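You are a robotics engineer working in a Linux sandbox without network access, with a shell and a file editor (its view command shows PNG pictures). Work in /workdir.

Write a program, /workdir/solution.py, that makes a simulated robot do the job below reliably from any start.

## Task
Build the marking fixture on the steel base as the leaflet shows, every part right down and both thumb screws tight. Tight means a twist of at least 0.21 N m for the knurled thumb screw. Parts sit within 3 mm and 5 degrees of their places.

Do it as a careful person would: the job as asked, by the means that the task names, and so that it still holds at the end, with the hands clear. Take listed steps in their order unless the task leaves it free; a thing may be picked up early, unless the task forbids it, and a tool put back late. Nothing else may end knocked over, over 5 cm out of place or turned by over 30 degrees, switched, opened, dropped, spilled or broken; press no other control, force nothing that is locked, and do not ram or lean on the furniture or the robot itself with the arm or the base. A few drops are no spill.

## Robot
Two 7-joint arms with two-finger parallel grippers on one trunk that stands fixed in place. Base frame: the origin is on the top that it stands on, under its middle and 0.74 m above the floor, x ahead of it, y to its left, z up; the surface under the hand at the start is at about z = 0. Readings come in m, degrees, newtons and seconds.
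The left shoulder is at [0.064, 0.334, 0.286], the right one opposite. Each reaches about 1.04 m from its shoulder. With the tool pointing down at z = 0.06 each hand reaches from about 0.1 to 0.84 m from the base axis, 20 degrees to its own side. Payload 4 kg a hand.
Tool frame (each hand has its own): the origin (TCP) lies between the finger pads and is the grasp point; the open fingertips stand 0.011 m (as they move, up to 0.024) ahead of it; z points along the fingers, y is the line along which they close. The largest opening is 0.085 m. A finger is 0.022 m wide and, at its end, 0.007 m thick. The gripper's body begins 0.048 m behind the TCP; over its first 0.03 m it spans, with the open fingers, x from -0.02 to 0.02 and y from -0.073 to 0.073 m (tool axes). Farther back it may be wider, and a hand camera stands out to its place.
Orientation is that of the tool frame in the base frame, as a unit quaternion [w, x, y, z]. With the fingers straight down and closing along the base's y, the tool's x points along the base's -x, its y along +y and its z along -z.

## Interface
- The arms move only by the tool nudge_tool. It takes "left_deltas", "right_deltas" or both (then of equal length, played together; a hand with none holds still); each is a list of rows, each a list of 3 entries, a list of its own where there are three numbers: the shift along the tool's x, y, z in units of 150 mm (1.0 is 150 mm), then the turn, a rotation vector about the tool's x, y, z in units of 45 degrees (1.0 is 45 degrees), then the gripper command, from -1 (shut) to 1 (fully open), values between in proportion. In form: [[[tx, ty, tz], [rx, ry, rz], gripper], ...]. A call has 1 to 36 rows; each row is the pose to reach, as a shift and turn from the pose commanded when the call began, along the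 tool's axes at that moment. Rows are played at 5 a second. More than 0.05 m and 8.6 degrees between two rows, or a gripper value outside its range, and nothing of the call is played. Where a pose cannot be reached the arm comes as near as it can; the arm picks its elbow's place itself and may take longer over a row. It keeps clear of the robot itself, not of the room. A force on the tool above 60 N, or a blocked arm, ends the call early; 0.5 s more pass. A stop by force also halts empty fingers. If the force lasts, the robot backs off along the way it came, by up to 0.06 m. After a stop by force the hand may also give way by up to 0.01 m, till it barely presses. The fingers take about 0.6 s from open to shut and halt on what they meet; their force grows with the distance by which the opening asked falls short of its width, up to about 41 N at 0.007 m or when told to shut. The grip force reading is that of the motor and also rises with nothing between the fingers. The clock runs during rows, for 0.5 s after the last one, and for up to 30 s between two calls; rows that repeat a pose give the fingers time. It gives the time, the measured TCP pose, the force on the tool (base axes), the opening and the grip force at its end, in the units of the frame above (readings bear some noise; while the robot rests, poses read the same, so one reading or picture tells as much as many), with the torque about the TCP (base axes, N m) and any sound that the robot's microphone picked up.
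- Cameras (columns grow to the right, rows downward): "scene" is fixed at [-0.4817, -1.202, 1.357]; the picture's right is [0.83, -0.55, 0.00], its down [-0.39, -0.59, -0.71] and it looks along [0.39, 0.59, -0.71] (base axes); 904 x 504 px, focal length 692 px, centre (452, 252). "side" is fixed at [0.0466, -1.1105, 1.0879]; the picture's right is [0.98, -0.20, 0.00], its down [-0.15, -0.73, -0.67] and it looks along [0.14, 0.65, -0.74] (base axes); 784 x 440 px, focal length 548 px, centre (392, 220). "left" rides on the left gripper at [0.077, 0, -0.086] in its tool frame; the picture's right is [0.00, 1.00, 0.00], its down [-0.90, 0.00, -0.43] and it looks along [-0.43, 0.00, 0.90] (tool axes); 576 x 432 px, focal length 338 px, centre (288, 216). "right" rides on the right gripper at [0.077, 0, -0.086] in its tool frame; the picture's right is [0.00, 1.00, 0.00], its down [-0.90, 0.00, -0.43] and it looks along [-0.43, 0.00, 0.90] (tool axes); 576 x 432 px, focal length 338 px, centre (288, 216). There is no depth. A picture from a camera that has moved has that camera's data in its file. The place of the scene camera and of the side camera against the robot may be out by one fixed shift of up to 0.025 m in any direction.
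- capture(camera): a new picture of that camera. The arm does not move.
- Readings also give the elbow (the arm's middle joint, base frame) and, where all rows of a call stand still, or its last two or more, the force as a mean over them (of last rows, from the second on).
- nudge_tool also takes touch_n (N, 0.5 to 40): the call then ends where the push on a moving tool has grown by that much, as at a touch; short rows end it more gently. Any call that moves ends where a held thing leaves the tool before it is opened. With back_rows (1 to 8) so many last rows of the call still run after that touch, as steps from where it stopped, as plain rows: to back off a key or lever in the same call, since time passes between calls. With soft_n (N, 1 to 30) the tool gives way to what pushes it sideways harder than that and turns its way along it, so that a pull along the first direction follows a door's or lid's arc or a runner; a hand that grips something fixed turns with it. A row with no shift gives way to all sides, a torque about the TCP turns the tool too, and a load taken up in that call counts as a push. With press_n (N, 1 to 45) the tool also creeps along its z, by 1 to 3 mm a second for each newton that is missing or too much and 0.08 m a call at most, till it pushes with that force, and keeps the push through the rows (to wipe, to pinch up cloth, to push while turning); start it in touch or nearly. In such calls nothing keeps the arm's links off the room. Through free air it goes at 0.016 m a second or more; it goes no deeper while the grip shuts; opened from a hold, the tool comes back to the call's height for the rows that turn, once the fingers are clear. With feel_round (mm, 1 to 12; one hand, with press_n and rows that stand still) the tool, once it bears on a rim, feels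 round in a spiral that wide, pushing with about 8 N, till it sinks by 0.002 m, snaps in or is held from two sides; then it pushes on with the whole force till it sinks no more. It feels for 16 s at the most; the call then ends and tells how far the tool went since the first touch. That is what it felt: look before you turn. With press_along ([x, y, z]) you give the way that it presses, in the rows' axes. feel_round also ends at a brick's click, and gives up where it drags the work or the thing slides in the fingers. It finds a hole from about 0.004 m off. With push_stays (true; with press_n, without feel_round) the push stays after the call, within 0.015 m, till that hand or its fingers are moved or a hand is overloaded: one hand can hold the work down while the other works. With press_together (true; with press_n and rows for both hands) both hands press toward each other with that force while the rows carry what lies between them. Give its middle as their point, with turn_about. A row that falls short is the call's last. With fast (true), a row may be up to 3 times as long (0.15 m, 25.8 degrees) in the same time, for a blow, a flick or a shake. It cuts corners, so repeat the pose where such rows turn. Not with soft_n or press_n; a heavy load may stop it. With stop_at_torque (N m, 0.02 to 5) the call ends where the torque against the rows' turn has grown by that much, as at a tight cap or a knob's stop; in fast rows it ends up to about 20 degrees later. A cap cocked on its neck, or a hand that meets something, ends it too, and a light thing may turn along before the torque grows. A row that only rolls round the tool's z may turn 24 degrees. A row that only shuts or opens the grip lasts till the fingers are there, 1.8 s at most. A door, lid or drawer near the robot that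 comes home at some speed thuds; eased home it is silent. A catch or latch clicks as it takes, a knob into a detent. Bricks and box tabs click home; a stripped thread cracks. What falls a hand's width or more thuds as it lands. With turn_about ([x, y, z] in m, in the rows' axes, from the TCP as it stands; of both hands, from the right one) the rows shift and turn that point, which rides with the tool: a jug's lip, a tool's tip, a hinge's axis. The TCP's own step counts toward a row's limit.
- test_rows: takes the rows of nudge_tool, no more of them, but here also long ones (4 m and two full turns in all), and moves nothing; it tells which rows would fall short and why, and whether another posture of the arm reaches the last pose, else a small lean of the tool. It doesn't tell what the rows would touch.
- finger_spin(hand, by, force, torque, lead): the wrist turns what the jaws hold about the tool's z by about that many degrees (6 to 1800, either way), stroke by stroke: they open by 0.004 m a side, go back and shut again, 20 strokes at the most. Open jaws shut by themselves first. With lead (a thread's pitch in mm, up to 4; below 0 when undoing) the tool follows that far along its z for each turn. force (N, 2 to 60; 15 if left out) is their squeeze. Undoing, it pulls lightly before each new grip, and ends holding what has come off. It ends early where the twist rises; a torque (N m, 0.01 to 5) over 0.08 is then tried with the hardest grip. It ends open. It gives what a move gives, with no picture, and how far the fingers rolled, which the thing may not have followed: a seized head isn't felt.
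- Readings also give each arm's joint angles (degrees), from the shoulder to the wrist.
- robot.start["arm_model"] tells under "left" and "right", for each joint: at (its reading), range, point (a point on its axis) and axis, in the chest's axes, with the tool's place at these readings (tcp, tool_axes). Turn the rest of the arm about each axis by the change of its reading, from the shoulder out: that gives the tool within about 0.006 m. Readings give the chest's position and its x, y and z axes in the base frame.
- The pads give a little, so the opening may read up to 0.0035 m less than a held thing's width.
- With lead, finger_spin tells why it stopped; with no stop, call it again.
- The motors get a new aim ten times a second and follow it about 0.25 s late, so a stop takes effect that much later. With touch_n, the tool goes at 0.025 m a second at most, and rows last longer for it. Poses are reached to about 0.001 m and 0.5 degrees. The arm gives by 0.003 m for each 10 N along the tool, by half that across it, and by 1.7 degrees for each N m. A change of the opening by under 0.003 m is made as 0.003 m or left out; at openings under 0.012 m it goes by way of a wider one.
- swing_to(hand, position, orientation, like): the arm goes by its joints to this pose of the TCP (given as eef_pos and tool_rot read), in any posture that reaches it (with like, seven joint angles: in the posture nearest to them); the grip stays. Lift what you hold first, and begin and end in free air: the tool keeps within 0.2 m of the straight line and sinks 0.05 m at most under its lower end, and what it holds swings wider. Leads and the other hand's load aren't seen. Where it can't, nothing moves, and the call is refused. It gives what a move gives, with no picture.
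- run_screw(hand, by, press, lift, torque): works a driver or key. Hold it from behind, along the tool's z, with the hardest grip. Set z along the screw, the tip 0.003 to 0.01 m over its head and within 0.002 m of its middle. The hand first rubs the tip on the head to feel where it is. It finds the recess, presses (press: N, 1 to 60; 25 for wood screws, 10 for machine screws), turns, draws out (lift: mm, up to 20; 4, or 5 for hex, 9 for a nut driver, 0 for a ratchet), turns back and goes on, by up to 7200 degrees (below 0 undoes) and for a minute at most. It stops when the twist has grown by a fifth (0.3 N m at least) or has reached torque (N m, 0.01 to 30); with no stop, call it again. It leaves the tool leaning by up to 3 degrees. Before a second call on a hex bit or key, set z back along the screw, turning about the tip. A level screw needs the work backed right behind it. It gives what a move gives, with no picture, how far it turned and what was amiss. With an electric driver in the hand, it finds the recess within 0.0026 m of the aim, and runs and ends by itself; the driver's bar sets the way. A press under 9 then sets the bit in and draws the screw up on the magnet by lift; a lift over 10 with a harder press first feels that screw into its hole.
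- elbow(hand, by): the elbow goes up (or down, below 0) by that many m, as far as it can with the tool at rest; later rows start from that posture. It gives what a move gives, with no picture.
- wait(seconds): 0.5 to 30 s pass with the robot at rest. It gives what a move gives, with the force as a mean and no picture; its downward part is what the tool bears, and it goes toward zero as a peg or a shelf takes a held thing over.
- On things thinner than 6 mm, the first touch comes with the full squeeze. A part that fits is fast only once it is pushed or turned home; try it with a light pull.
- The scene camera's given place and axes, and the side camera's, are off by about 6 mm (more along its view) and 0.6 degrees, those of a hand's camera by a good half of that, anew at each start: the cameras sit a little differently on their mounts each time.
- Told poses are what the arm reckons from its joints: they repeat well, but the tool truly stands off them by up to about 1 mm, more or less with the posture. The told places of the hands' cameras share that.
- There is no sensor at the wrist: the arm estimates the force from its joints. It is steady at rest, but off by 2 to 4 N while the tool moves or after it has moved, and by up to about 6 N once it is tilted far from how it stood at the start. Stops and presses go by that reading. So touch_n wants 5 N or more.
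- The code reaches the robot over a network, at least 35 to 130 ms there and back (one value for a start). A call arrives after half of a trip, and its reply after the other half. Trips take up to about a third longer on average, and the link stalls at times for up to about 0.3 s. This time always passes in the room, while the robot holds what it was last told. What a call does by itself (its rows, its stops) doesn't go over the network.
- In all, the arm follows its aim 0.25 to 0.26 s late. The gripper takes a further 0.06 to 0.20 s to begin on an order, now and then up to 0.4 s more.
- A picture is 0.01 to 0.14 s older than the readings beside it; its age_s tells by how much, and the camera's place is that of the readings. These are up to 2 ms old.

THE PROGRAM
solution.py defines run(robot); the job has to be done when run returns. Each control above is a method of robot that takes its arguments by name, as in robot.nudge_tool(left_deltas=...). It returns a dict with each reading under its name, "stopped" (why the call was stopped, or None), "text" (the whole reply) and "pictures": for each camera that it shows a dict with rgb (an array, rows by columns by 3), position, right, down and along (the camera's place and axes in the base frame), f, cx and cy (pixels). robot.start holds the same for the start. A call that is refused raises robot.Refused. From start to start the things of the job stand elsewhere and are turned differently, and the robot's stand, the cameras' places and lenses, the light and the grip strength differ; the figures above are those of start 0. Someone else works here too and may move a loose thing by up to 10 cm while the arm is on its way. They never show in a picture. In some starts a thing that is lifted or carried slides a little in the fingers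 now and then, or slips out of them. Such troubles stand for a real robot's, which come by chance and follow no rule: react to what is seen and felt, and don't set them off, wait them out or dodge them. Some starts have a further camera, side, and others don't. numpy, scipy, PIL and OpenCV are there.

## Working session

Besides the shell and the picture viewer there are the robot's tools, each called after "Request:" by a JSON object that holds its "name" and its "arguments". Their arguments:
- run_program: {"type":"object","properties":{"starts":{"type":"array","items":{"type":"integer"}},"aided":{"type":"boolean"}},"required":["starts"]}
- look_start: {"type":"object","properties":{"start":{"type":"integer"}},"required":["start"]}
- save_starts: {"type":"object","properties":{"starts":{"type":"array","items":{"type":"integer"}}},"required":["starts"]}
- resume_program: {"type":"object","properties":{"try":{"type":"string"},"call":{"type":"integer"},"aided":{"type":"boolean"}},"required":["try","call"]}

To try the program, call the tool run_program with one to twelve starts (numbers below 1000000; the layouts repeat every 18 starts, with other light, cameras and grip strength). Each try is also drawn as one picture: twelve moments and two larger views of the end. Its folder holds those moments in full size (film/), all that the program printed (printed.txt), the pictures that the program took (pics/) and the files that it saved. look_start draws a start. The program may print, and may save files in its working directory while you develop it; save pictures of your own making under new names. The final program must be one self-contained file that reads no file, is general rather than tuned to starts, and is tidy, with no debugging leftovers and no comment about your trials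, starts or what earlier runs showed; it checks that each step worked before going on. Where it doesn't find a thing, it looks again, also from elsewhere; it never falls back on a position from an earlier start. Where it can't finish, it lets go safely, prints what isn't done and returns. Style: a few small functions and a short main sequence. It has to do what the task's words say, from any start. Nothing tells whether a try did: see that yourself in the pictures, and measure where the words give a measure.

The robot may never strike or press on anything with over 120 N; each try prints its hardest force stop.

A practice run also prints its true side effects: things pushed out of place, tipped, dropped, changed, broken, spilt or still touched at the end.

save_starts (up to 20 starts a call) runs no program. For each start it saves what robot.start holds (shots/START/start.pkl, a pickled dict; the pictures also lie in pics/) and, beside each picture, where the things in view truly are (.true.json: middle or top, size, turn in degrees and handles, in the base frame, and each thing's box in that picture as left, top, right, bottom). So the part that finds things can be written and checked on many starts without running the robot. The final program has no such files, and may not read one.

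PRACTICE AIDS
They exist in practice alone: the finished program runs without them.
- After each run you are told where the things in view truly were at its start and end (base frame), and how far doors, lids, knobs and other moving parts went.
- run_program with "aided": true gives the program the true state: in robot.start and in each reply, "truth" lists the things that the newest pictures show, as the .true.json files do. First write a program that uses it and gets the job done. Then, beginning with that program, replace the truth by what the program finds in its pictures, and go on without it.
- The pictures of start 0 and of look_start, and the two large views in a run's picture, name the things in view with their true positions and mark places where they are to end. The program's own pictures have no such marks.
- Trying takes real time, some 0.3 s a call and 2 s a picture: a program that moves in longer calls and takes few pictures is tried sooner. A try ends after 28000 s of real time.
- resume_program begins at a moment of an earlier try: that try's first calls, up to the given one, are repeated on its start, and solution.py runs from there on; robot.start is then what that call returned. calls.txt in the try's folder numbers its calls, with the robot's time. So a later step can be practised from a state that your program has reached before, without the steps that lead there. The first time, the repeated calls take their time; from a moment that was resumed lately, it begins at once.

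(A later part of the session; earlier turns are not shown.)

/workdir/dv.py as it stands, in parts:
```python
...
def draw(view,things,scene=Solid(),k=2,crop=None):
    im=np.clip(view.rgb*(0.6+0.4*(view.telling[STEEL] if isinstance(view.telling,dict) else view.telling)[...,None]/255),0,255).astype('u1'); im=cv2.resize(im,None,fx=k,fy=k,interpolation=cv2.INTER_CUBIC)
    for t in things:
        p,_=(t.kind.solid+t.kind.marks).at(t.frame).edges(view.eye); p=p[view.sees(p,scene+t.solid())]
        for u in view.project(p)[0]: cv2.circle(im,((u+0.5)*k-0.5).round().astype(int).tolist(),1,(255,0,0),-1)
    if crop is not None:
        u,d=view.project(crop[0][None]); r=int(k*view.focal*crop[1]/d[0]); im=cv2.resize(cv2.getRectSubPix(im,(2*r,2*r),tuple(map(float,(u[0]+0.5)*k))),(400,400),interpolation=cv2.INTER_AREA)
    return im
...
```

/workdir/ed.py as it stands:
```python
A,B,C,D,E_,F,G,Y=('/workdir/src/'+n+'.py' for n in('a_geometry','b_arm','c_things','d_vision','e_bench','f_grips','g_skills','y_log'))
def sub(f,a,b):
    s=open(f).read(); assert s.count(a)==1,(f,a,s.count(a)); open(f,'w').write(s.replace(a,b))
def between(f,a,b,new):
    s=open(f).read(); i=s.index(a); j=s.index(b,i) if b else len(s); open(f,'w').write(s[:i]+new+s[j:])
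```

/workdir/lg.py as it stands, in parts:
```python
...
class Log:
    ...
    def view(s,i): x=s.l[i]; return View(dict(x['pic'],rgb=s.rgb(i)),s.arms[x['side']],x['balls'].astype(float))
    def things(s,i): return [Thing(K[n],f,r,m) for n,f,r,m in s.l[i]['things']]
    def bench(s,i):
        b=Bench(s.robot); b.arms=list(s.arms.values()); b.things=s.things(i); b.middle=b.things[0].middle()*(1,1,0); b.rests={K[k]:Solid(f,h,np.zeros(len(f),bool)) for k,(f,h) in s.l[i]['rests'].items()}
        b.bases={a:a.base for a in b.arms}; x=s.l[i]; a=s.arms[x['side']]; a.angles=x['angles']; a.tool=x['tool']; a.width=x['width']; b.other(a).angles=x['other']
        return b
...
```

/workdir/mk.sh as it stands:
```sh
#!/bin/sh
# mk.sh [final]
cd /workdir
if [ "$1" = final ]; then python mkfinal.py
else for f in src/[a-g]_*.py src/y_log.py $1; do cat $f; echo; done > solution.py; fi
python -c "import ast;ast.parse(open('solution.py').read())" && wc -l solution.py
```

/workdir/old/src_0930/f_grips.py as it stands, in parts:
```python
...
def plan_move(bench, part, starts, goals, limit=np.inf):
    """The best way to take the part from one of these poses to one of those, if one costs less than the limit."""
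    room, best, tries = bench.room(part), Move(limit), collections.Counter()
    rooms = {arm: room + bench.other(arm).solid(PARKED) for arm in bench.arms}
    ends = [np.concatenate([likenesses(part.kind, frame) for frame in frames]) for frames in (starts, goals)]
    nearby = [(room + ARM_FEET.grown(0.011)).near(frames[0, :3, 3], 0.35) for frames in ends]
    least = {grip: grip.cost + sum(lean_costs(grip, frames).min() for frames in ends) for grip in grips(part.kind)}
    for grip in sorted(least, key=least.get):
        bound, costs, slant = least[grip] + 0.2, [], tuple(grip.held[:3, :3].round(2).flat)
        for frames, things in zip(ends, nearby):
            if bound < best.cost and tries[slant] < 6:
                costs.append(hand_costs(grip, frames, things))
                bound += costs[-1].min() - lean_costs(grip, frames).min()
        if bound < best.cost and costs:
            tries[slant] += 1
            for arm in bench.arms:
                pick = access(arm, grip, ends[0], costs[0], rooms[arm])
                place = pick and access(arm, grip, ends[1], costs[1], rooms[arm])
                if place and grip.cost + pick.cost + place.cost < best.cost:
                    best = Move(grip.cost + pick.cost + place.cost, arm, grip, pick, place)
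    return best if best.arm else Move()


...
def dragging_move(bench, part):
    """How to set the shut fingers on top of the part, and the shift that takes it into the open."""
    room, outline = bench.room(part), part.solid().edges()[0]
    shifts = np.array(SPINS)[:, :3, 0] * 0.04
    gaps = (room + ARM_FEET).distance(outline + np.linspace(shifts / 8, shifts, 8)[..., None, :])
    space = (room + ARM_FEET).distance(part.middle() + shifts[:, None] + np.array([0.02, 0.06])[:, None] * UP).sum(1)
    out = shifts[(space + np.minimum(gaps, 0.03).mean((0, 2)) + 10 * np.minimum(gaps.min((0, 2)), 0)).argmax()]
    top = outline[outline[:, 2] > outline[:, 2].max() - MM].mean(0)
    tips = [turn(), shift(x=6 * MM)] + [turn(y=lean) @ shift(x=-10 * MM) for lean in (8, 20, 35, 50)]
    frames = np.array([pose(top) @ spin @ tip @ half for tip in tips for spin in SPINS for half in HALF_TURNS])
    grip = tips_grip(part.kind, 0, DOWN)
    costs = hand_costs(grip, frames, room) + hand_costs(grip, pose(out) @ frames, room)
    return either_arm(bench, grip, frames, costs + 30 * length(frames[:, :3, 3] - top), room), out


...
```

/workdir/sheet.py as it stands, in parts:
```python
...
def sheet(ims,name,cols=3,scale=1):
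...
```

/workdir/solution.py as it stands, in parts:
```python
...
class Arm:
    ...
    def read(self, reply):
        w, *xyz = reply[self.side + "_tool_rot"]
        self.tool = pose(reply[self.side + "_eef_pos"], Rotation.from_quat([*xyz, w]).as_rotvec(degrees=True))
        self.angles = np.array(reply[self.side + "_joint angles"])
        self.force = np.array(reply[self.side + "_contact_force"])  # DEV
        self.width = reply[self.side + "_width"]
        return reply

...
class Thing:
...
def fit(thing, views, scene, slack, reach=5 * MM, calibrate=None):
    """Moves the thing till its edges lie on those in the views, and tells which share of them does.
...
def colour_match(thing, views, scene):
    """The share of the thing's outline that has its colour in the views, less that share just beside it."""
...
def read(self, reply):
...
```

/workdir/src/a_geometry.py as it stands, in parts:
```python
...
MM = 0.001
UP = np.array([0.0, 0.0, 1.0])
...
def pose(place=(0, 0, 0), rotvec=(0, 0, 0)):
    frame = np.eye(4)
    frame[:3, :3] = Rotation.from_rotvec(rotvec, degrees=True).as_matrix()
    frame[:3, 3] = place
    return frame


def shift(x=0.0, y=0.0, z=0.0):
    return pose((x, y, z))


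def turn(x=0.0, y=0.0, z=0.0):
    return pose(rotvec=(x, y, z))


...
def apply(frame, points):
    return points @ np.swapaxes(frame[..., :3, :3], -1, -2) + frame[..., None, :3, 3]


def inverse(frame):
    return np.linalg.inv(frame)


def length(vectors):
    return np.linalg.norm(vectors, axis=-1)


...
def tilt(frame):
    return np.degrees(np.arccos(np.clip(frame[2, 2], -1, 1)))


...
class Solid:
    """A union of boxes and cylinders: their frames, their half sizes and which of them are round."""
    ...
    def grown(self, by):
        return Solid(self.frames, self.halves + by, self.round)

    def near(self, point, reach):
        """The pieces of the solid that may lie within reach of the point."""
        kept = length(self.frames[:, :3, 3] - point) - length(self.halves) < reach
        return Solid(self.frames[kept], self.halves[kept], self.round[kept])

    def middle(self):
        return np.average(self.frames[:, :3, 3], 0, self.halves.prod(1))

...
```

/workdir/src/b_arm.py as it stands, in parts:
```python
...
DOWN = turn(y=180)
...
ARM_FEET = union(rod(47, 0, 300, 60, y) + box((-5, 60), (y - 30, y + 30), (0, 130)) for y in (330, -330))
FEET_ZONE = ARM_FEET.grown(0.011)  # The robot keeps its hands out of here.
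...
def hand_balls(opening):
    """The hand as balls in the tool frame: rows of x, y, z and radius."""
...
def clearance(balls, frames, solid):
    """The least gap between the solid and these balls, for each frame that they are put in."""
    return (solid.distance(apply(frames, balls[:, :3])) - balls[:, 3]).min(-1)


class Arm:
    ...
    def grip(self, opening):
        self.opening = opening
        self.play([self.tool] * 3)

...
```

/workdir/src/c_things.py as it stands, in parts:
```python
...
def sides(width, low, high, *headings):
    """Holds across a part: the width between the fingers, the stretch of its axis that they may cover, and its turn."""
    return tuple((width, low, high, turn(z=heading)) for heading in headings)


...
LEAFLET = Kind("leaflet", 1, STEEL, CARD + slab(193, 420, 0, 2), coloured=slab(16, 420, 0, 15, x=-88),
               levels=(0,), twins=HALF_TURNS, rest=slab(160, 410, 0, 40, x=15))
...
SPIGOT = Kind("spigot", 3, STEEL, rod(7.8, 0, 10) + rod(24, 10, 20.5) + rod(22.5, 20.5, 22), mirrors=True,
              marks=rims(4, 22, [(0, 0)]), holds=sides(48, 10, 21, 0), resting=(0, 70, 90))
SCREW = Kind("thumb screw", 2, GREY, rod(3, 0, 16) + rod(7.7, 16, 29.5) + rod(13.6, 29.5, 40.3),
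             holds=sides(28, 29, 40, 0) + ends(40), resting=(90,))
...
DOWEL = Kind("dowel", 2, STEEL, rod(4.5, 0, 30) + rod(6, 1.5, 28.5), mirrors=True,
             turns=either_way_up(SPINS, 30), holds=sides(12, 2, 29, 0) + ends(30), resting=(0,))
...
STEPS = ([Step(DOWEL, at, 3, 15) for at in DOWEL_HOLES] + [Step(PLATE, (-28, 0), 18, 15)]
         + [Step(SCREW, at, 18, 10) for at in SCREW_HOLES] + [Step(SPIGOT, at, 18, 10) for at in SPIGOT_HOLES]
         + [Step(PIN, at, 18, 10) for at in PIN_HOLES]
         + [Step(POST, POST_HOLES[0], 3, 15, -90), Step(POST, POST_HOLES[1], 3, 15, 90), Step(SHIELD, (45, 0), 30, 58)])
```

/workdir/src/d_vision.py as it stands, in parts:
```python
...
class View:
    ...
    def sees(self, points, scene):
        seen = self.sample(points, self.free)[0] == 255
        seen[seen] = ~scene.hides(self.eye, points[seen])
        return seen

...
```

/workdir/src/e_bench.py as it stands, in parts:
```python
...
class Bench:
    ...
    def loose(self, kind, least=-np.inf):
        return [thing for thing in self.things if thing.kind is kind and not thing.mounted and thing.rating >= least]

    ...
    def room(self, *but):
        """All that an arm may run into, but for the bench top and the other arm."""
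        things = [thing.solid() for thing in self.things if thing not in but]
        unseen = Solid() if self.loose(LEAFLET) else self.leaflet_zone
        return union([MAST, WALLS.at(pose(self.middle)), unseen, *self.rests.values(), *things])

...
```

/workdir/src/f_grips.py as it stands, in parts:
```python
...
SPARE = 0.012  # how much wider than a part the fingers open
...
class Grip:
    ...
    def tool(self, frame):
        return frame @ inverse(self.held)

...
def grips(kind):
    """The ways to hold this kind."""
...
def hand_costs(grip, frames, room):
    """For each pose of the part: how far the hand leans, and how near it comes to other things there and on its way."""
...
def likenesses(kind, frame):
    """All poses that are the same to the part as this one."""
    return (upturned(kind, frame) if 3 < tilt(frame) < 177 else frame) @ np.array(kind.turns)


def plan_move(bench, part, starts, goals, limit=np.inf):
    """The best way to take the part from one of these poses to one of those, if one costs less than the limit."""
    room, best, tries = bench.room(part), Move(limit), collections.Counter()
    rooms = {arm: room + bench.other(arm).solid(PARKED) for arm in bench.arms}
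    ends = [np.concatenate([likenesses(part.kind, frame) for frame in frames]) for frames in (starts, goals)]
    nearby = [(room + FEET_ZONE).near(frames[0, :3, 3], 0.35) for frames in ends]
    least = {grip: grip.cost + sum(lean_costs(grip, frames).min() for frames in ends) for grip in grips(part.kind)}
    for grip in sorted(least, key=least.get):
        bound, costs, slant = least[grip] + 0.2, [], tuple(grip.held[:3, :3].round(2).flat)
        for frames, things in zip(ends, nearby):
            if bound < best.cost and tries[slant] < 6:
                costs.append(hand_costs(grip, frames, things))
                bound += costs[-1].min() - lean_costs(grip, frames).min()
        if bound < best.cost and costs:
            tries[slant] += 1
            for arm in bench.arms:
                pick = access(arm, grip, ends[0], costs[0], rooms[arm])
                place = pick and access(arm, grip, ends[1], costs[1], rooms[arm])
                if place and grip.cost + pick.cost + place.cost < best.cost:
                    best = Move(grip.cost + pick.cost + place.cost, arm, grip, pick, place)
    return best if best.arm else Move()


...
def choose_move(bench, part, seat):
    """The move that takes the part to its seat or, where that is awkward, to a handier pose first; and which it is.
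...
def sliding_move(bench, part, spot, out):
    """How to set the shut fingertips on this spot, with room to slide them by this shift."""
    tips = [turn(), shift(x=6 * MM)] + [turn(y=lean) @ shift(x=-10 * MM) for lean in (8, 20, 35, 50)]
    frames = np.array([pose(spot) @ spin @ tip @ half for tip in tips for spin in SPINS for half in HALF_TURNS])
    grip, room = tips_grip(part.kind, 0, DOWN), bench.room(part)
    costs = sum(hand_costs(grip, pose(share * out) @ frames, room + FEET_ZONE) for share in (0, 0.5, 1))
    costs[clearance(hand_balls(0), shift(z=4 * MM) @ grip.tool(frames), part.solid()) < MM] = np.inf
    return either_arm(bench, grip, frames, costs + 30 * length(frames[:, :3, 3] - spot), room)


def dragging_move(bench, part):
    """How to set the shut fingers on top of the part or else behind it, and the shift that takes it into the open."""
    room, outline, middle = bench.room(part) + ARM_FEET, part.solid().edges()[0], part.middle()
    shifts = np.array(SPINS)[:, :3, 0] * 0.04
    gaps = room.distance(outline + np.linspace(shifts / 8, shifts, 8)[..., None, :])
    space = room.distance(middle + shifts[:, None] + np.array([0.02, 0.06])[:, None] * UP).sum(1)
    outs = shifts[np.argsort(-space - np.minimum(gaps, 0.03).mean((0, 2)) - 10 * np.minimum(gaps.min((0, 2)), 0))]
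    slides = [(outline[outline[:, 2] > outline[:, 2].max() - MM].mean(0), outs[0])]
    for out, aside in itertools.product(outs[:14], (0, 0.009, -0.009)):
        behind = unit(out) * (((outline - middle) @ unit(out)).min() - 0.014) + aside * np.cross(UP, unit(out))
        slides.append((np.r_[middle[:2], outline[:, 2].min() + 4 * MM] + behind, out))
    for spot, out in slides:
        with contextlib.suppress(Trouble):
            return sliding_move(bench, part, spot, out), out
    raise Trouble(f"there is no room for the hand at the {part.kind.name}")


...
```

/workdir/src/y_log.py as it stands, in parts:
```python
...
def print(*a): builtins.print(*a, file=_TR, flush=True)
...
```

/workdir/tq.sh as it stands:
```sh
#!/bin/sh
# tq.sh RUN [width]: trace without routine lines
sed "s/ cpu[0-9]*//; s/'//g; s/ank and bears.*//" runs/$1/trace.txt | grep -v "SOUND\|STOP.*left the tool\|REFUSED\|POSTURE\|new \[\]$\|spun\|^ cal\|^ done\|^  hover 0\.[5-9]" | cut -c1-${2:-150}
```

Request:
{"name": "resume_program", "arguments": {"try": "056_start145", "call": 320}}

```text
start 145: the program ran to its end; ended at 1823 s after 216 calls; force stops 0; side effects: none; picture: runs/058_start145/film.png
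truly, at the start (base frame, m): blue nest plate middle [0.387, 0.286, 0.017], turned -7.0 degrees; dowel pin middle [0.371, 0.003, 0.015], turned -62.0 degrees; grooved post middle [0.457, -0.28, 0.046], turned -90.0 degrees; dowel pin middle [0.212, -0.336, 0.015], turned 106.0 degrees; grooved post middle [0.457, -0.34, 0.046], turned 90.0 degrees; round spigot middle [0.647, 0.35, 0.011], turned -97.0 degrees; brass stop pin middle [0.424, 0.116, 0.019], turned 39.0 degrees; round spigot middle [0.345, 0.566, 0.011], turned -120.0 degrees; brass stop pin middle [0.461, 0.08, 0.019], turned 128.0 degrees; round spigot middle [0.192, 0.41, 0.011], turned -142.0 degrees; brass stop pin middle [0.43, 0.359, 0.019], turned -79.0 degrees; orange beam shield middle [0.291, -0.186, 0.049], turned -88.0 degrees; knurled thumb screw middle [0.534, -0.357, 0.014], turned -155.0 degrees; knurled thumb screw middle [0.281, -0.44, 0.014], turned 145.0 degrees; fixture leaflet middle [0.624, -0.02, 0.133], turned -83.0 degrees; plate rest middle [0.387, 0.286, 0.006], turned -97.0 degrees
truly, at the end (base frame, m): 
END [t1823 v61 cpu172] ['thumb screw', 'CRASH'] ['drag', 'drag', 'drag', 'drag', 'drag', 'drag', 'drag', 'drag', 'drag', 'drag', 'drag', 'drag', 'drag', 'drag', 'drag', 'drag', 'drag', 'drag', 'drag', 'drag'] near 1000
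```

```bash
cd /workdir; ./tq.sh 058_start145 220 | head -40; tail -20 runs/058_start145/trace.txt | cut -c1-200
```

```text
STEP thumb screw (-28, -135) [t1024 v0]
 update [t1053 v3] 3 new [screw [ 125 -337   20] t180 h-180 r0.78]
 part screw [ 125 -337   20] t180 h-180 r0.78 
  DRAG right [ 0.146 -0.31   0.027] [-0.   -0.04  0.  ]
 update [t1130 v7] 4 new [screw [ 114 -365   20] t180 h174 r0.87]
 part screw [ 114 -365   20] t180 h174 r0.87 
thumb screw: there is no room for the hand at the thumb screw
 update [t1166 v10] 3 new [screw [ 113 -366   20] t180 h-178 r0.84]
 part screw [ 113 -366   20] t180 h-178 r0.84 
thumb screw: there is no room for the hand at the thumb screw
 update [t1202 v13] 3 new [screw [ 113 -366   20] t180 h172 r0.85]
 part screw [ 113 -366   20] t180 h172 r0.85 
thumb screw: there is no room for the hand at the thumb screw
 update [t1250 v16] 3 new [screw [ 114 -366   20] t180 h175 r0.85]
 part screw [ 114 -366   20] t180 h175 r0.85 
thumb screw: there is no room for the hand at the thumb screw
 update [t1287 v19] 3 new [screw [ 113 -366   20] t180 h-175 r0.84]
 part screw [ 113 -366   20] t180 h-175 r0.84 
thumb screw: there is no room for the hand at the thumb screw
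 update [t1324 v22] 3 new [screw [ 114 -365   20] t180 h-177 r0.85]
 part screw [ 114 -365   20] t180 h-177 r0.85 
thumb screw: there is no room for the hand at the thumb screw
 update [t1366 v25] 3 new [screw [ 113 -366   20] t180 h179 r0.83]
 part screw [ 113 -366   20] t180 h179 r0.83 
thumb screw: there is no room for the hand at the thumb screw
 update [t1410 v28] 3 new [screw [ 114 -366   20] t180 h176 r0.78] doubt [pin [459  81  19] t0 h0 r0.40]
 part screw [ 114 -366   20] t180 h176 r0.78 
thumb screw: there is no room for the hand at the thumb screw
 update [t1448 v31] 3 new [screw [ 113 -365   20] t180 h180 r0.85]
 part screw [ 113 -365   20] t180 h180 r0.85 
thumb screw: there is no room for the hand at the thumb screw
 update [t1486 v34] 3 new [screw [ 113 -366   20] t180 h174 r0.87, pin [441  63  19] t57 h-134 r0.62] doubt [pin [423 115  19] t0 h-0 r0.18]
 part screw [ 113 -366   20] t180 h174 r0.87 
thumb screw: there is no room for the hand at the thumb screw
 update [t1524 v37] 3 new [screw [ 113 -366   20] t180 h178 r0.83]
 part screw [ 113 -366   20] t180 h178 r0.83 
thumb screw: there is no room for the hand at the thumb screw
 update [t1558 v40] 3 new [screw [ 113 -366   20] t180 h179 r0.83]
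 part screw [ 113 -366   20] t180 h179 r0.83 
thumb screw: there is no room for the hand at the thumb screw
thumb screw: there is no room for the hand at the thumb screw
FAILED the thumb screw could not be seated
Traceback (most recent call last):
  File "solution.py", line 1811, in run
    try: _run(robot)
         ~~~~^^^^^^^
  File "solution.py", line 1825, in _run
    go(b)
    ~~^^^
  File "solution.py", line 1827, in go
    p=mount(b,STEPS[4]); tighten(b,p); print('OK')
  File "solution.py", line 1805, in mount
    try: p = _mount(bench, step); print(' done', _err(p)); return p
             ~~~~~~^^^^^^^^^^^^^
  File "solution.py", line 1653, in mount
    raise Trouble(f"the {step.kind.name} could not be seated")
<run_path>.Trouble: the thumb screw could not be seated

LINES Counter({"right joints allow a turn about the tool's z of: [., -.]": 9})
END [t1823 v61 cpu172]
```

```bash
cd /workdir && python - <<'E'
from ed import *
sub(F,"for lean in (8, 20, 35, 50)]","for lean in (8, 20, 35, 50, 65)]")
sub(F,"(0, 0.009, -0.009)","(0, 0.005, -0.005)")
sub(F,"outline[:, 2].min() + 4 * MM] + behind","outline[:, 2].min() + np.ptp(outline[:, 2]) / 3] + behind")
E
cat > t_foot4.py <<'E'
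from lg import *
L=Log('056_start145'); b=L.bench(69); part=b.loose(SCREW)[0]; f0=part.frame.copy()
name=sys.argv[1]
for ang in (-75,-50,-25,0,25,50,75,100):
    u=turn(z=ang)[:3,0]; foot=np.array([0.06,-0.33,0])
    if name=='head': fr=pose(foot+u*0.063)@shift(z=0.0403)@DOWN
    if name=='lie': fr=pose(foot+u*0.063+[0,0,0.0136])@turn(z=ang+90)@turn(y=90)@shift(z=-0.03)
    if name=='spigot': part.kind=SPIGOT; fr=pose(foot+u*0.073)@shift(z=0.022)@DOWN
    if name=='dowel': part.kind=DOWEL; fr=pose(foot+u*0.060+[0,0,0.006])@turn(z=ang+90)@turn(y=90)@shift(z=-0.015)
    part.frame=fr; t0=time.time()
    seat=[s for s in STEPS if s.kind is part.kind][-1].seat(b.things[0].frame)
    if choose_move(b,part,seat)[0].arm: print(name,ang,'grip ok'); continue
    try:
        m,out=dragging_move(b,part); t=m.grip.tool(m.pick.frame); print(name,ang,m.arm.side,round(m.cost,2),(m.pick.frame[:3,3]-part.middle()).round(3),'lean',round(180-tilt(t)),out.round(3),round(time.time()-t0))
    except Trouble as e: print(name,ang,'none')
E
nproc; for n in head lie spigot dowel; do OMP_NUM_THREADS=1 python t_foot4.py $n > /tmp/f_$n.txt 2>&1 & done; wait; cat /tmp/f_head.txt /tmp/f_lie.txt /tmp/f_spigot.txt /tmp/f_dowel.txt
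```

```text
2
head -75 none
head -50 none
head -25 none
head 0 none
head 25 none
head 50 none
head 75 none
head 100 none
lie -75 grip ok
lie -50 grip ok
lie -25 grip ok
lie 0 grip ok
lie 25 grip ok
lie 50 none
lie 75 none
lie 100 none
spigot -75 grip ok
spigot -50 grip ok
spigot -25 grip ok
spigot 0 grip ok
spigot 25 grip ok
spigot 50 none
spigot 75 grip ok
spigot 100 grip ok
dowel -75 none
dowel -50 none
dowel -25 none
dowel 0 none
dowel 25 none
dowel 50 none
dowel 75 none
dowel 100 none
```

```bash
cd /workdir && cp old/src_0930/f_grips.py old/src_0930/g_skills.py src/ && python - <<'E'
from ed import *
sub(F,"(room + ARM_FEET.grown(0.011)).near(","(room + FEET_ZONE).near(")
sub(F,"costs = hand_costs(grip, frames, room) + hand_costs(grip, pose(out) @ frames, room)","costs = sum(hand_costs(grip, each, room + FEET_ZONE) for each in (frames, pose(out) @ frames))")
E
cat > t_foot5.py <<'E'
from lg import *
import dv
L=Log('056_start145'); b=L.bench(69); part=b.loose(SCREW)[0]
frames=likenesses(SCREW,part.frame); room=b.room(part)
def show(gs):
    res=[]
    for g in gs:
        c=hand_costs(g,frames,room); ok=np.isfinite(c)
        if ok.any():
            t=g.tool(frames[ok]); cl=np.minimum(clearance(hand_balls(g.width+SPARE),t,ARM_FEET),clearance(hand_balls(g.width),t,ARM_FEET)); i=cl.argmax()
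            res.append((round(cl[i]*1000,1),round(g.cost,2),g.width,round(180-tilt(t[i])),t[i][:3,3].round(3)))
    for r in sorted(res,key=lambda r:-r[0])[:6]: print(r)
show(grips(SCREW))
import dataclasses
for holds in (sides(15,16,29,0),sides(6,0,16,0)):
    dv.PITCHES=(90,105,120,135); k=dataclasses.replace(SCREW,holds=holds); print(holds[0][:3]); show(grips(k))
E
python t_foot5.py
```

```text
(np.float64(7.2), np.float64(2.02), 0.028, 60, array([ 0.139, -0.338,  0.026]))
(np.float64(6.0), np.float64(1.34), 0.028, 60, array([ 0.139, -0.342,  0.024]))
(np.float64(5.6), np.float64(2.14), 0.028, 30, array([ 0.133, -0.338,  0.028]))
(np.float64(5.1), np.float64(1.62), 0.028, 60, array([ 0.137, -0.338,  0.025]))
(np.float64(4.3), np.float64(1.73), 0.028, 30, array([ 0.132, -0.338,  0.028]))
(np.float64(4.2), np.float64(1.74), 0.028, 45, array([ 0.135, -0.338,  0.028]))
(15, 16, 29)
(np.float64(12.7), np.float64(1.89), 0.015, 60, array([ 0.146, -0.344,  0.027]))
(np.float64(12.1), np.float64(2.24), 0.015, 45, array([ 0.144, -0.338,  0.034]))
(np.float64(12.1), np.float64(1.48), 0.015, 45, array([ 0.144, -0.338,  0.032]))
(np.float64(11.4), np.float64(1.63), 0.015, 60, array([ 0.145, -0.338,  0.03 ]))
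(np.float64(10.9), np.float64(2.02), 0.015, 45, array([ 0.143, -0.338,  0.034]))
(np.float64(10.9), np.float64(1.37), 0.015, 45, array([ 0.143, -0.338,  0.032]))
(6, 0, 16)
(np.float64(13.3), np.float64(1.89), 0.006, 60, array([ 0.147, -0.338,  0.043]))
(np.float64(13.3), np.float64(1.53), 0.006, 60, array([ 0.147, -0.338,  0.04 ]))
(np.float64(12.1), np.float64(2.24), 0.006, 45, array([ 0.144, -0.338,  0.05 ]))
(np.float64(12.1), np.float64(1.31), 0.006, 45, array([ 0.144, -0.338,  0.047]))
(np.float64(12.1), np.float64(2.24), 0.006, 45, array([ 0.144, -0.338,  0.05 ]))
(np.float64(12.1), np.float64(1.31), 0.006, 45, array([ 0.144, -0.338,  0.047]))
```

```bash
cd /workdir; grep -n "FAILED" -B14 runs/046_start119/trace.txt | cut -c1-170 | tail -30; python - <<'E'
from lg import *
L=Log('046_start119'); b=L.bench(len(L.l)-1); leaf=b.loose(LEAFLET)[0]; print(len(L.l), leaf.frame[:3,3])
seen={}
for i,x in enumerate(L.l):
    for t in x['truth'] or []:
        if t['name'].startswith('round sp') and 'centre' in t: seen.setdefault((tuple(np.round(t['centre'],2)),t.get('tilt')),[]).append(i)
for k,v in seen.items(): print(k,v[0],v[-1],len(v),apply(inverse(leaf.frame),np.array([k[0]])))
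E
```

```text
128-   REFUSED True [-110.  -47.   24.   97.   16.   89.  -84.] [-112.  -43.   24.  136.   14.   76.  -38.]
129-   REFUSED False [-111.  -46.   24.  116.   15.   82.  -62.] [-112.  -43.   24.  136.   14.   76.  -38.]
130- update [t2289 v154 cpu222] 12 new []
131- update [t2360 v166 cpu226] 12 new []
132- update [t2449 v178 cpu229] 12 new []
133- update [t2534 v190 cpu239] 12 new []
134- lead spigot [ 672 -269   42] t27 h-160 r0.37
135- update [t2569 v192 cpu242] 2 new []
136- update [t2648 v204 cpu246] 12 new []
137-   POSTURE [ -58.    1.  -29.  127.  -16.   59. -168.] [ -39.    0.  -10.  127.  -17.   60. -168.]
138-   POSTURE [ -53.   -1.  -33.  126.  -10.   58. -168.] [ -33.   -1.  -14.  126.  -10.   58. -168.]
139- update [t2740 v216 cpu253] 12 new []
140- lead spigot [ 684 -260   52] t90 h-84 r0.37
141- update [t2769 v218 cpu257] 2 new []
142:FAILED no spigot is to be seen
218 [ 0.6182 -0.157   0.0027]
((np.float64(0.04), np.float64(0.2), np.float64(0.01)), 0) 0 101 92 [[-0.5914  0.3346  0.0071]]
((np.float64(0.56), np.float64(0.25), np.float64(0.01)), 0) 0 107 98 [[-0.0737  0.4045  0.0073]]
((np.float64(0.38), np.float64(0.03), np.float64(0.01)), 0) 0 95 86 [[-0.2452  0.1778  0.0072]]
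((np.float64(0.21), np.float64(-0.04), np.float64(0.03)), 0) 96 217 122 [[-0.4124  0.1013  0.0271]]
((np.float64(0.21), np.float64(-0.1), np.float64(0.03)), 0) 102 217 116 [[-0.4101  0.0414  0.0271]]
((np.float64(0.64), np.float64(0.29), np.float64(0.01)), 0) 108 114 7 [[0.0047 0.4475 0.0074]]
((np.float64(0.53), np.float64(-0.0), np.float64(0.02)), 120) 115 217 103 [[-0.0941  0.1535  0.0173]]
```

```bash
cd /workdir && cat > t_card.py <<'E'
from lg import *
L=Log('046_start119'); b=L.bench(len(L.l)-1); leaf=b.loose(LEAFLET)[0]
p=np.array([[t['centre'] for t in L.l[-1]['truth'] if t['name'].startswith('round sp') and t.get('tilt')==120][0]]); print(p,apply(inverse(leaf.frame),p))
ids=[]
for i in range(115,len(L.l)):
    try: v=L.view(i)
    except Exception: continue
    if v.sees(p+0.01*UP,Solid())[0]: ids.append((length(v.eye-p[0]),i))
ids=[i for _,i in sorted(ids)][:8]; print(ids)
ims=[draw(L.view(i),[leaf],k=2,crop=(p[0],0.08)) for i in ids]
sheet(ims,'t',4,1)
E
python t_card.py
```

```text
[[ 0.532 -0.003  0.025]] [[-0.092   0.1506  0.0223]]
[116, 117, 115, 195, 171, 183, 197, 135]
```

View /workdir/v/t.png

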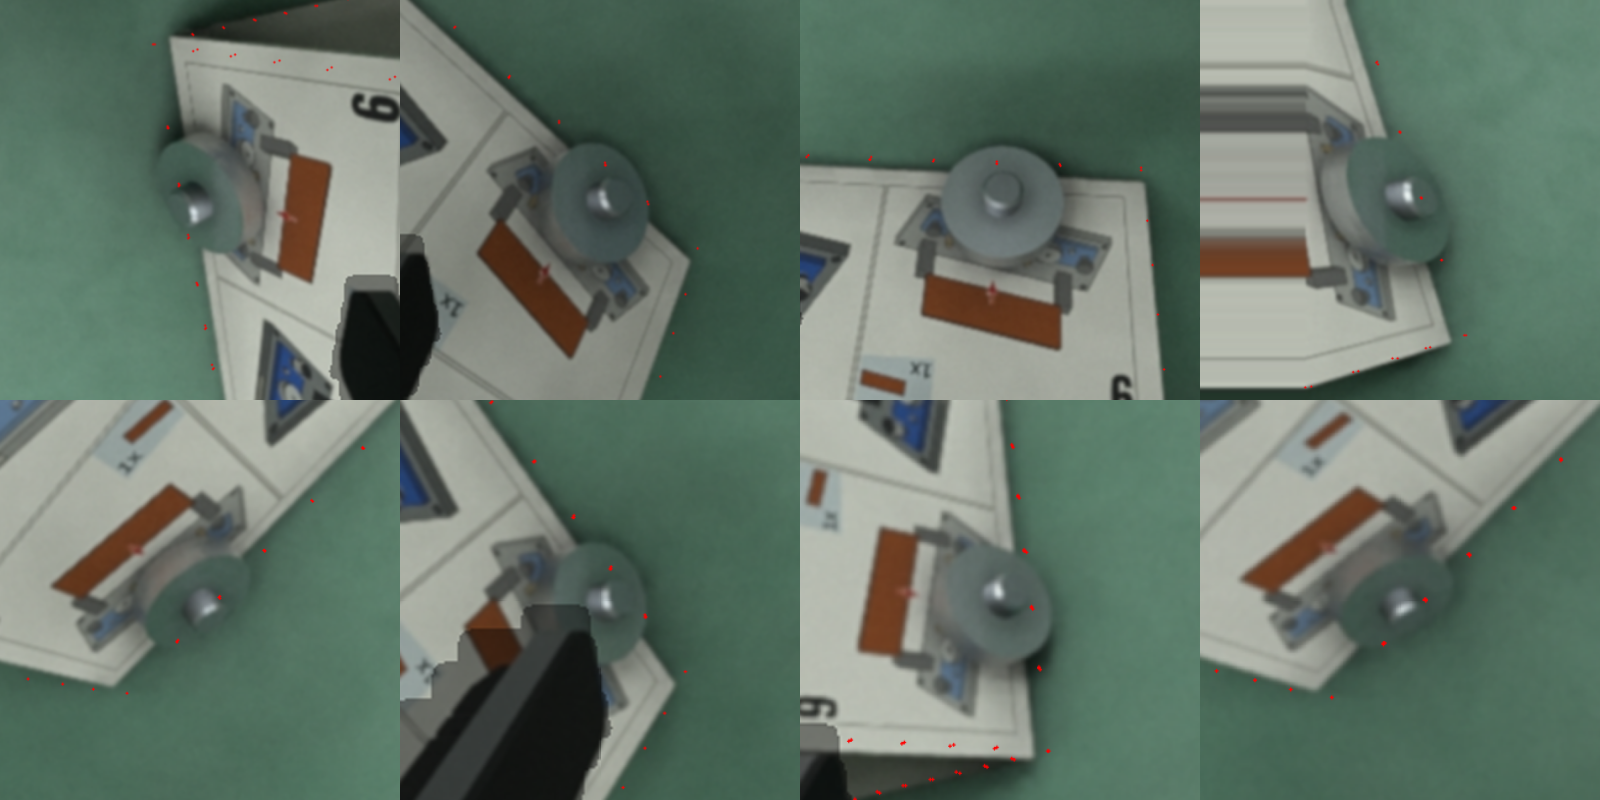

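```bash
cd /workdir && diff -r src old/src_0930; cat mkfinal.py; ./mk.sh final; awk 'length>120{print FILENAME": "FNR}' solution.py; grep -n -i "DEV\b\|dbg\|pickle\|open(\|truth\|start [0-9]\|trial\b\|TODO" solution.py; grep -n "print(" solution.py; python - <<'E'
import ast,re,collections
s=open('/workdir/solution.py').read(); t=ast.parse(s)
names=collections.Counter(re.findall(r'[A-Za-z_]\w*',s))
defs=[n.name for n in ast.walk(t) if isinstance(n,(ast.FunctionDef,ast.ClassDef))]+[x.id for n in t.body if isinstance(n,ast.Assign) for x in ast.walk(n) if isinstance(x,ast.Name) and isinstance(x.ctx,ast.Store)]
print('once:',[d for d in defs if names[d]<2])
for f in ast.walk(t):
    if isinstance(f,ast.FunctionDef):
        st={x.id for x in ast.walk(f) if isinstance(x,ast.Name) and isinstance(x.ctx,ast.Store)}|{a.arg for a in f.args.args}
        ld={x.id for x in ast.walk(f) if isinstance(x,ast.Name) and isinstance(x.ctx,ast.Load)}
        u=st-ld-{'_','self'}
        if u: print('unused',f.name,u)
print(sorted(((f.end_lineno-f.lineno+1,f.name) for f in ast.walk(t) if isinstance(f,ast.FunctionDef)),reverse=True)[:8])
E
diff old/solution_049.py solution.py
```

```text
diff -r src/b_arm.py old/src_0930/b_arm.py
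13d12
< FEET_ZONE = ARM_FEET.grown(0.011)  # The robot keeps its hands out of here.
diff -r src/f_grips.py old/src_0930/f_grips.py
138c138
<     nearby = [(room + FEET_ZONE).near(frames[0, :3, 3], 0.35) for frames in ends]
---
>     nearby = [(room + ARM_FEET.grown(0.011)).near(frames[0, :3, 3], 0.35) for frames in ends]
216c216
<     costs = sum(hand_costs(grip, each, room + FEET_ZONE) for each in (frames, pose(out) @ frames))
---
>     costs = hand_costs(grip, frames, room) + hand_costs(grip, pose(out) @ frames, room)
import glob, re, ast
src = "\n\n\n".join(open(f).read().strip("\n") for f in sorted(glob.glob('/workdir/src/[a-g]_*.py'))) + "\n"
src = "".join(l for l in src.splitlines(True) if '# DEV' not in l)
src = src.replace("r = press_down(", "press_down(")
ast.parse(src)
open('/workdir/solution.py', 'w').write(src)
1676 solution.py
811:    trial, views = Thing(thing.kind, thing.frame), witnesses(thing, views, scene, 0.3)
814:    return (fit(trial, views, scene, (2, 2, 1, 1, 1, 1), reach=3 * MM) + colour_match(trial, views, scene)) / 2
1520:            print(f"{part.kind.name}: {trouble}")
1626:            print(f"{step.kind.name}: {trouble}")
1658:            print(f"{SCREW.name}: {trouble}")
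1671:        print("The fixture is built.")
1673:        print(f"Stopped: {trouble}. Not done: {', '.join(step.kind.name for step in steps)}.")
once: ['__add__', '__post_init__']
unused colour_match {'total'}
[(25, 'fit'), (24, 'route'), (22, '__init__'), (21, 'plan_move'), (21, 'access'), (19, 'rate'), (19, 'match'), (18, 'pass_across')]
174,175c174,175
< CLUTTER = 0.095                # nothing loose on the bench stands higher
< MARGINS = (0.02, 0.025, 0.02)  # the room that a way should leave: see Arm.gaps
---
> CLUTTER = 0.095                      # nothing loose on the bench stands higher
> MARGINS = (0.02, 0.02, 0.025, 0.02)  # the room that a way should leave: see Arm.gaps
177a178
> LINK_RADII = MM * np.array(6 * [60] + [66, 72] + [72, 64, 56, 50, 50, 50, 56] + [56, 50, 45, 45])
181a183
> FEET_ZONE = ARM_FEET.grown(0.011)  # The robot keeps its hands out of here.
280c282
<         """The upper arm and forearm as balls (middles, radii) for rows of joint angles, and the tool's poses."""
---
>         """For rows of joint angles: the middles of balls from the shoulder to the wrist, and the tool's poses."""
283c285
<         return np.concatenate(runs, 1), np.repeat([0.06, 0.05, 0.045], [8, 7, 4]), tools
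---
>         return np.concatenate(runs, 1), tools
287c289
<         (middles,), radii, _ = self.links(self.angles[None])
---
>         (middles,), _ = self.links(self.angles[None])
289c291
<         return np.vstack([np.c_[middles, radii], np.c_[apply(self.tool, hand[:, :3]), hand[:, 3]]])
---
>         return np.vstack([np.c_[middles, LINK_RADII], np.c_[apply(self.tool, hand[:, :3]), hand[:, 3]]])
293c295
<         (middles,), radii, (tool,) = self.links(angles[None])
---
>         (middles,), (tool,) = self.links(angles[None])
295c297
<         links = union(rod(r, -r, r).at(pose(middle)) for middle, r in zip(middles, radii / MM))
---
>         links = union(rod(r, -r, r).at(pose(middle)) for middle, r in zip(middles, LINK_RADII / MM))
299,300c301,302
<         """For rows of joint angles: the gap of the links, that of the hand, and their height over the clutter."""
<         middles, radii, tools = self.links(angles)
---
>         """For rows of joint angles: the gaps of upper arm, forearm and hand, and their height over the clutter."""
>         middles, tools = self.links(angles)
302,304c304,306
<         links = (room.distance(middles) - radii).min(1)
<         wrist = (ARM_FEET.distance(middles[:, 9:]) - radii[9:]).min(1)
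<         own = (length(spots[:, ::3, None] - middles[:, None, :8]) - radii[:8] - balls[::3, None, 3]).min((1, 2))
---
>         links = room.distance(middles) - LINK_RADII
>         wrist = (ARM_FEET.distance(middles[:, 9:]) - LINK_RADII[9:]).min(1)
>         own = (length(spots[:, ::3, None] - middles[:, None, :8]) - LINK_RADII[:8] - balls[::3, None, 3]).min((1, 2))
306,307c308,309
<         lowest = np.c_[middles[..., 2] - radii, spots[..., 2] - balls[:, 3]].min(1)
<         return np.c_[np.min([links, wrist, own], 0), hand, lowest - CLUTTER]
---
>         lowest = np.c_[middles[..., 2] - LINK_RADII, spots[..., 2] - balls[:, 3]].min(1)
>         return np.c_[links[:, :9].min(1), np.c_[links[:, 9:], wrist, own].min(1), hand, lowest - CLUTTER]
910c912,913
< WALLS = box((505, 700), (-1500, 800), (0, 1500)) + box((-900, 700), (600, 800), (0, 1500))
---
> FRONT_WALL, SIDE_WALL = 505, 600  # how far the walls stand from the base (mm)
> WALLS = box((FRONT_WALL, 700), (-1500, 800), (0, 1500)) + box((-900, 700), (SIDE_WALL, 800), (0, 1500))
912a916
> VIEW_GAPS = (0.012, 0.012, 0.028, 0.012)  # the least room that the arm needs for a look: see Arm.gaps
985c989
<                 if self.go(arm, arm.postures(aims(target + distance * way, target)[rolls])[1], (0.012, 0.028, 0.012)):
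---
>                 if self.go(arm, arm.postures(aims(target + distance * way, target)[rolls])[1], VIEW_GAPS):
1084,1085c1088,1090
<         """Finds the steel base from above, and with it the walls."""
<         views = []
---
>         """Finds the steel base from above, and with it the walls; till then they are taken to be as near as can be."""
>         views, balls = [], self.arms[0].balls()
>         self.middle[1] = max(self.middle[1], (balls[:, 1] + balls[:, 3]).max() + MARGINS[0] - SIDE_WALL * MM)
1088,1090c1093,1096
<         for arm in 2 * self.arms:
<             views += [view for y in (-0.1, 0.05) for view in self.look(arm, np.array([0.27, y, 0]), 0.46, 12, 1)]
<             found = find(BASE, 1, views, self.scene(), np.array([0.28, 0]), (0.2, 0.3))
---
>         for arm in 3 * self.arms:
>             with contextlib.suppress(Trouble):
>                 views += [view for y in (-0.1, 0.05) for view in self.look(arm, np.array([0.27, y, 0]), 0.46, 12, 1)]
>             found = views and find(BASE, 1, views, self.scene(), np.array([0.28, 0]), (0.2, 0.3))
1098a1105,1106
>         if len(views) < 3:
>             return False
1103c1111
<         return len(views) > 2 and support > 0.6
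---
>         return support > 0.6
1238c1246
<     link_gap, hand_gap, _ = np.min([arm.gaps(posture, room + TOP, body) for posture in postures], 0).T
---
>     gaps = np.min([arm.gaps(posture, room + TOP, body) for posture in postures], 0)
1241c1249
<     costs = (costs + crowding(link_gap, 0.05) + crowding(slack, 12) + (angles[:, 2] / 200) ** 2 + shunned / 2
---
>     costs = (costs + crowding(gaps[:, :2].min(1), 0.05) + crowding(slack, 12) + (angles[:, 2] / 200) ** 2 + shunned / 2
1244c1252
<     costs[(np.minimum(link_gap, hand_gap) < 0.012) | (slack < 3) | ~is_reached] = np.inf
---
>     costs[(gaps[:, :3].min(1) < 0.012) | (slack < 3) | ~is_reached] = np.inf
1259c1267
<     nearby = [(room + ARM_FEET.grown(0.011)).near(frames[0, :3, 3], 0.35) for frames in ends]
---
>     nearby = [(room + FEET_ZONE).near(frames[0, :3, 3], 0.35) for frames in ends]
1336c1344
<     costs = hand_costs(grip, frames, room) + hand_costs(grip, pose(out) @ frames, room)
---
>     costs = sum(hand_costs(grip, each, room + FEET_ZONE) for each in (frames, pose(out) @ frames))
```

```bash
cd /workdir && python - <<'E'
from ed import *
sub(D,"trial, views = Thing(thing.kind, thing.frame), witnesses","seen, views = Thing(thing.kind, thing.frame), witnesses")
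sub(D,"(fit(trial, views, scene, (2, 2, 1, 1, 1, 1), reach=3 * MM) + colour_match(trial, views, scene))","(fit(seen, views, scene, (2, 2, 1, 1, 1, 1), reach=3 * MM) + colour_match(seen, views, scene))")
E
./mk.sh final && cp solution.py old/solution_059.py && grep -c trial solution.py
```

```text
1676 solution.py
0
```

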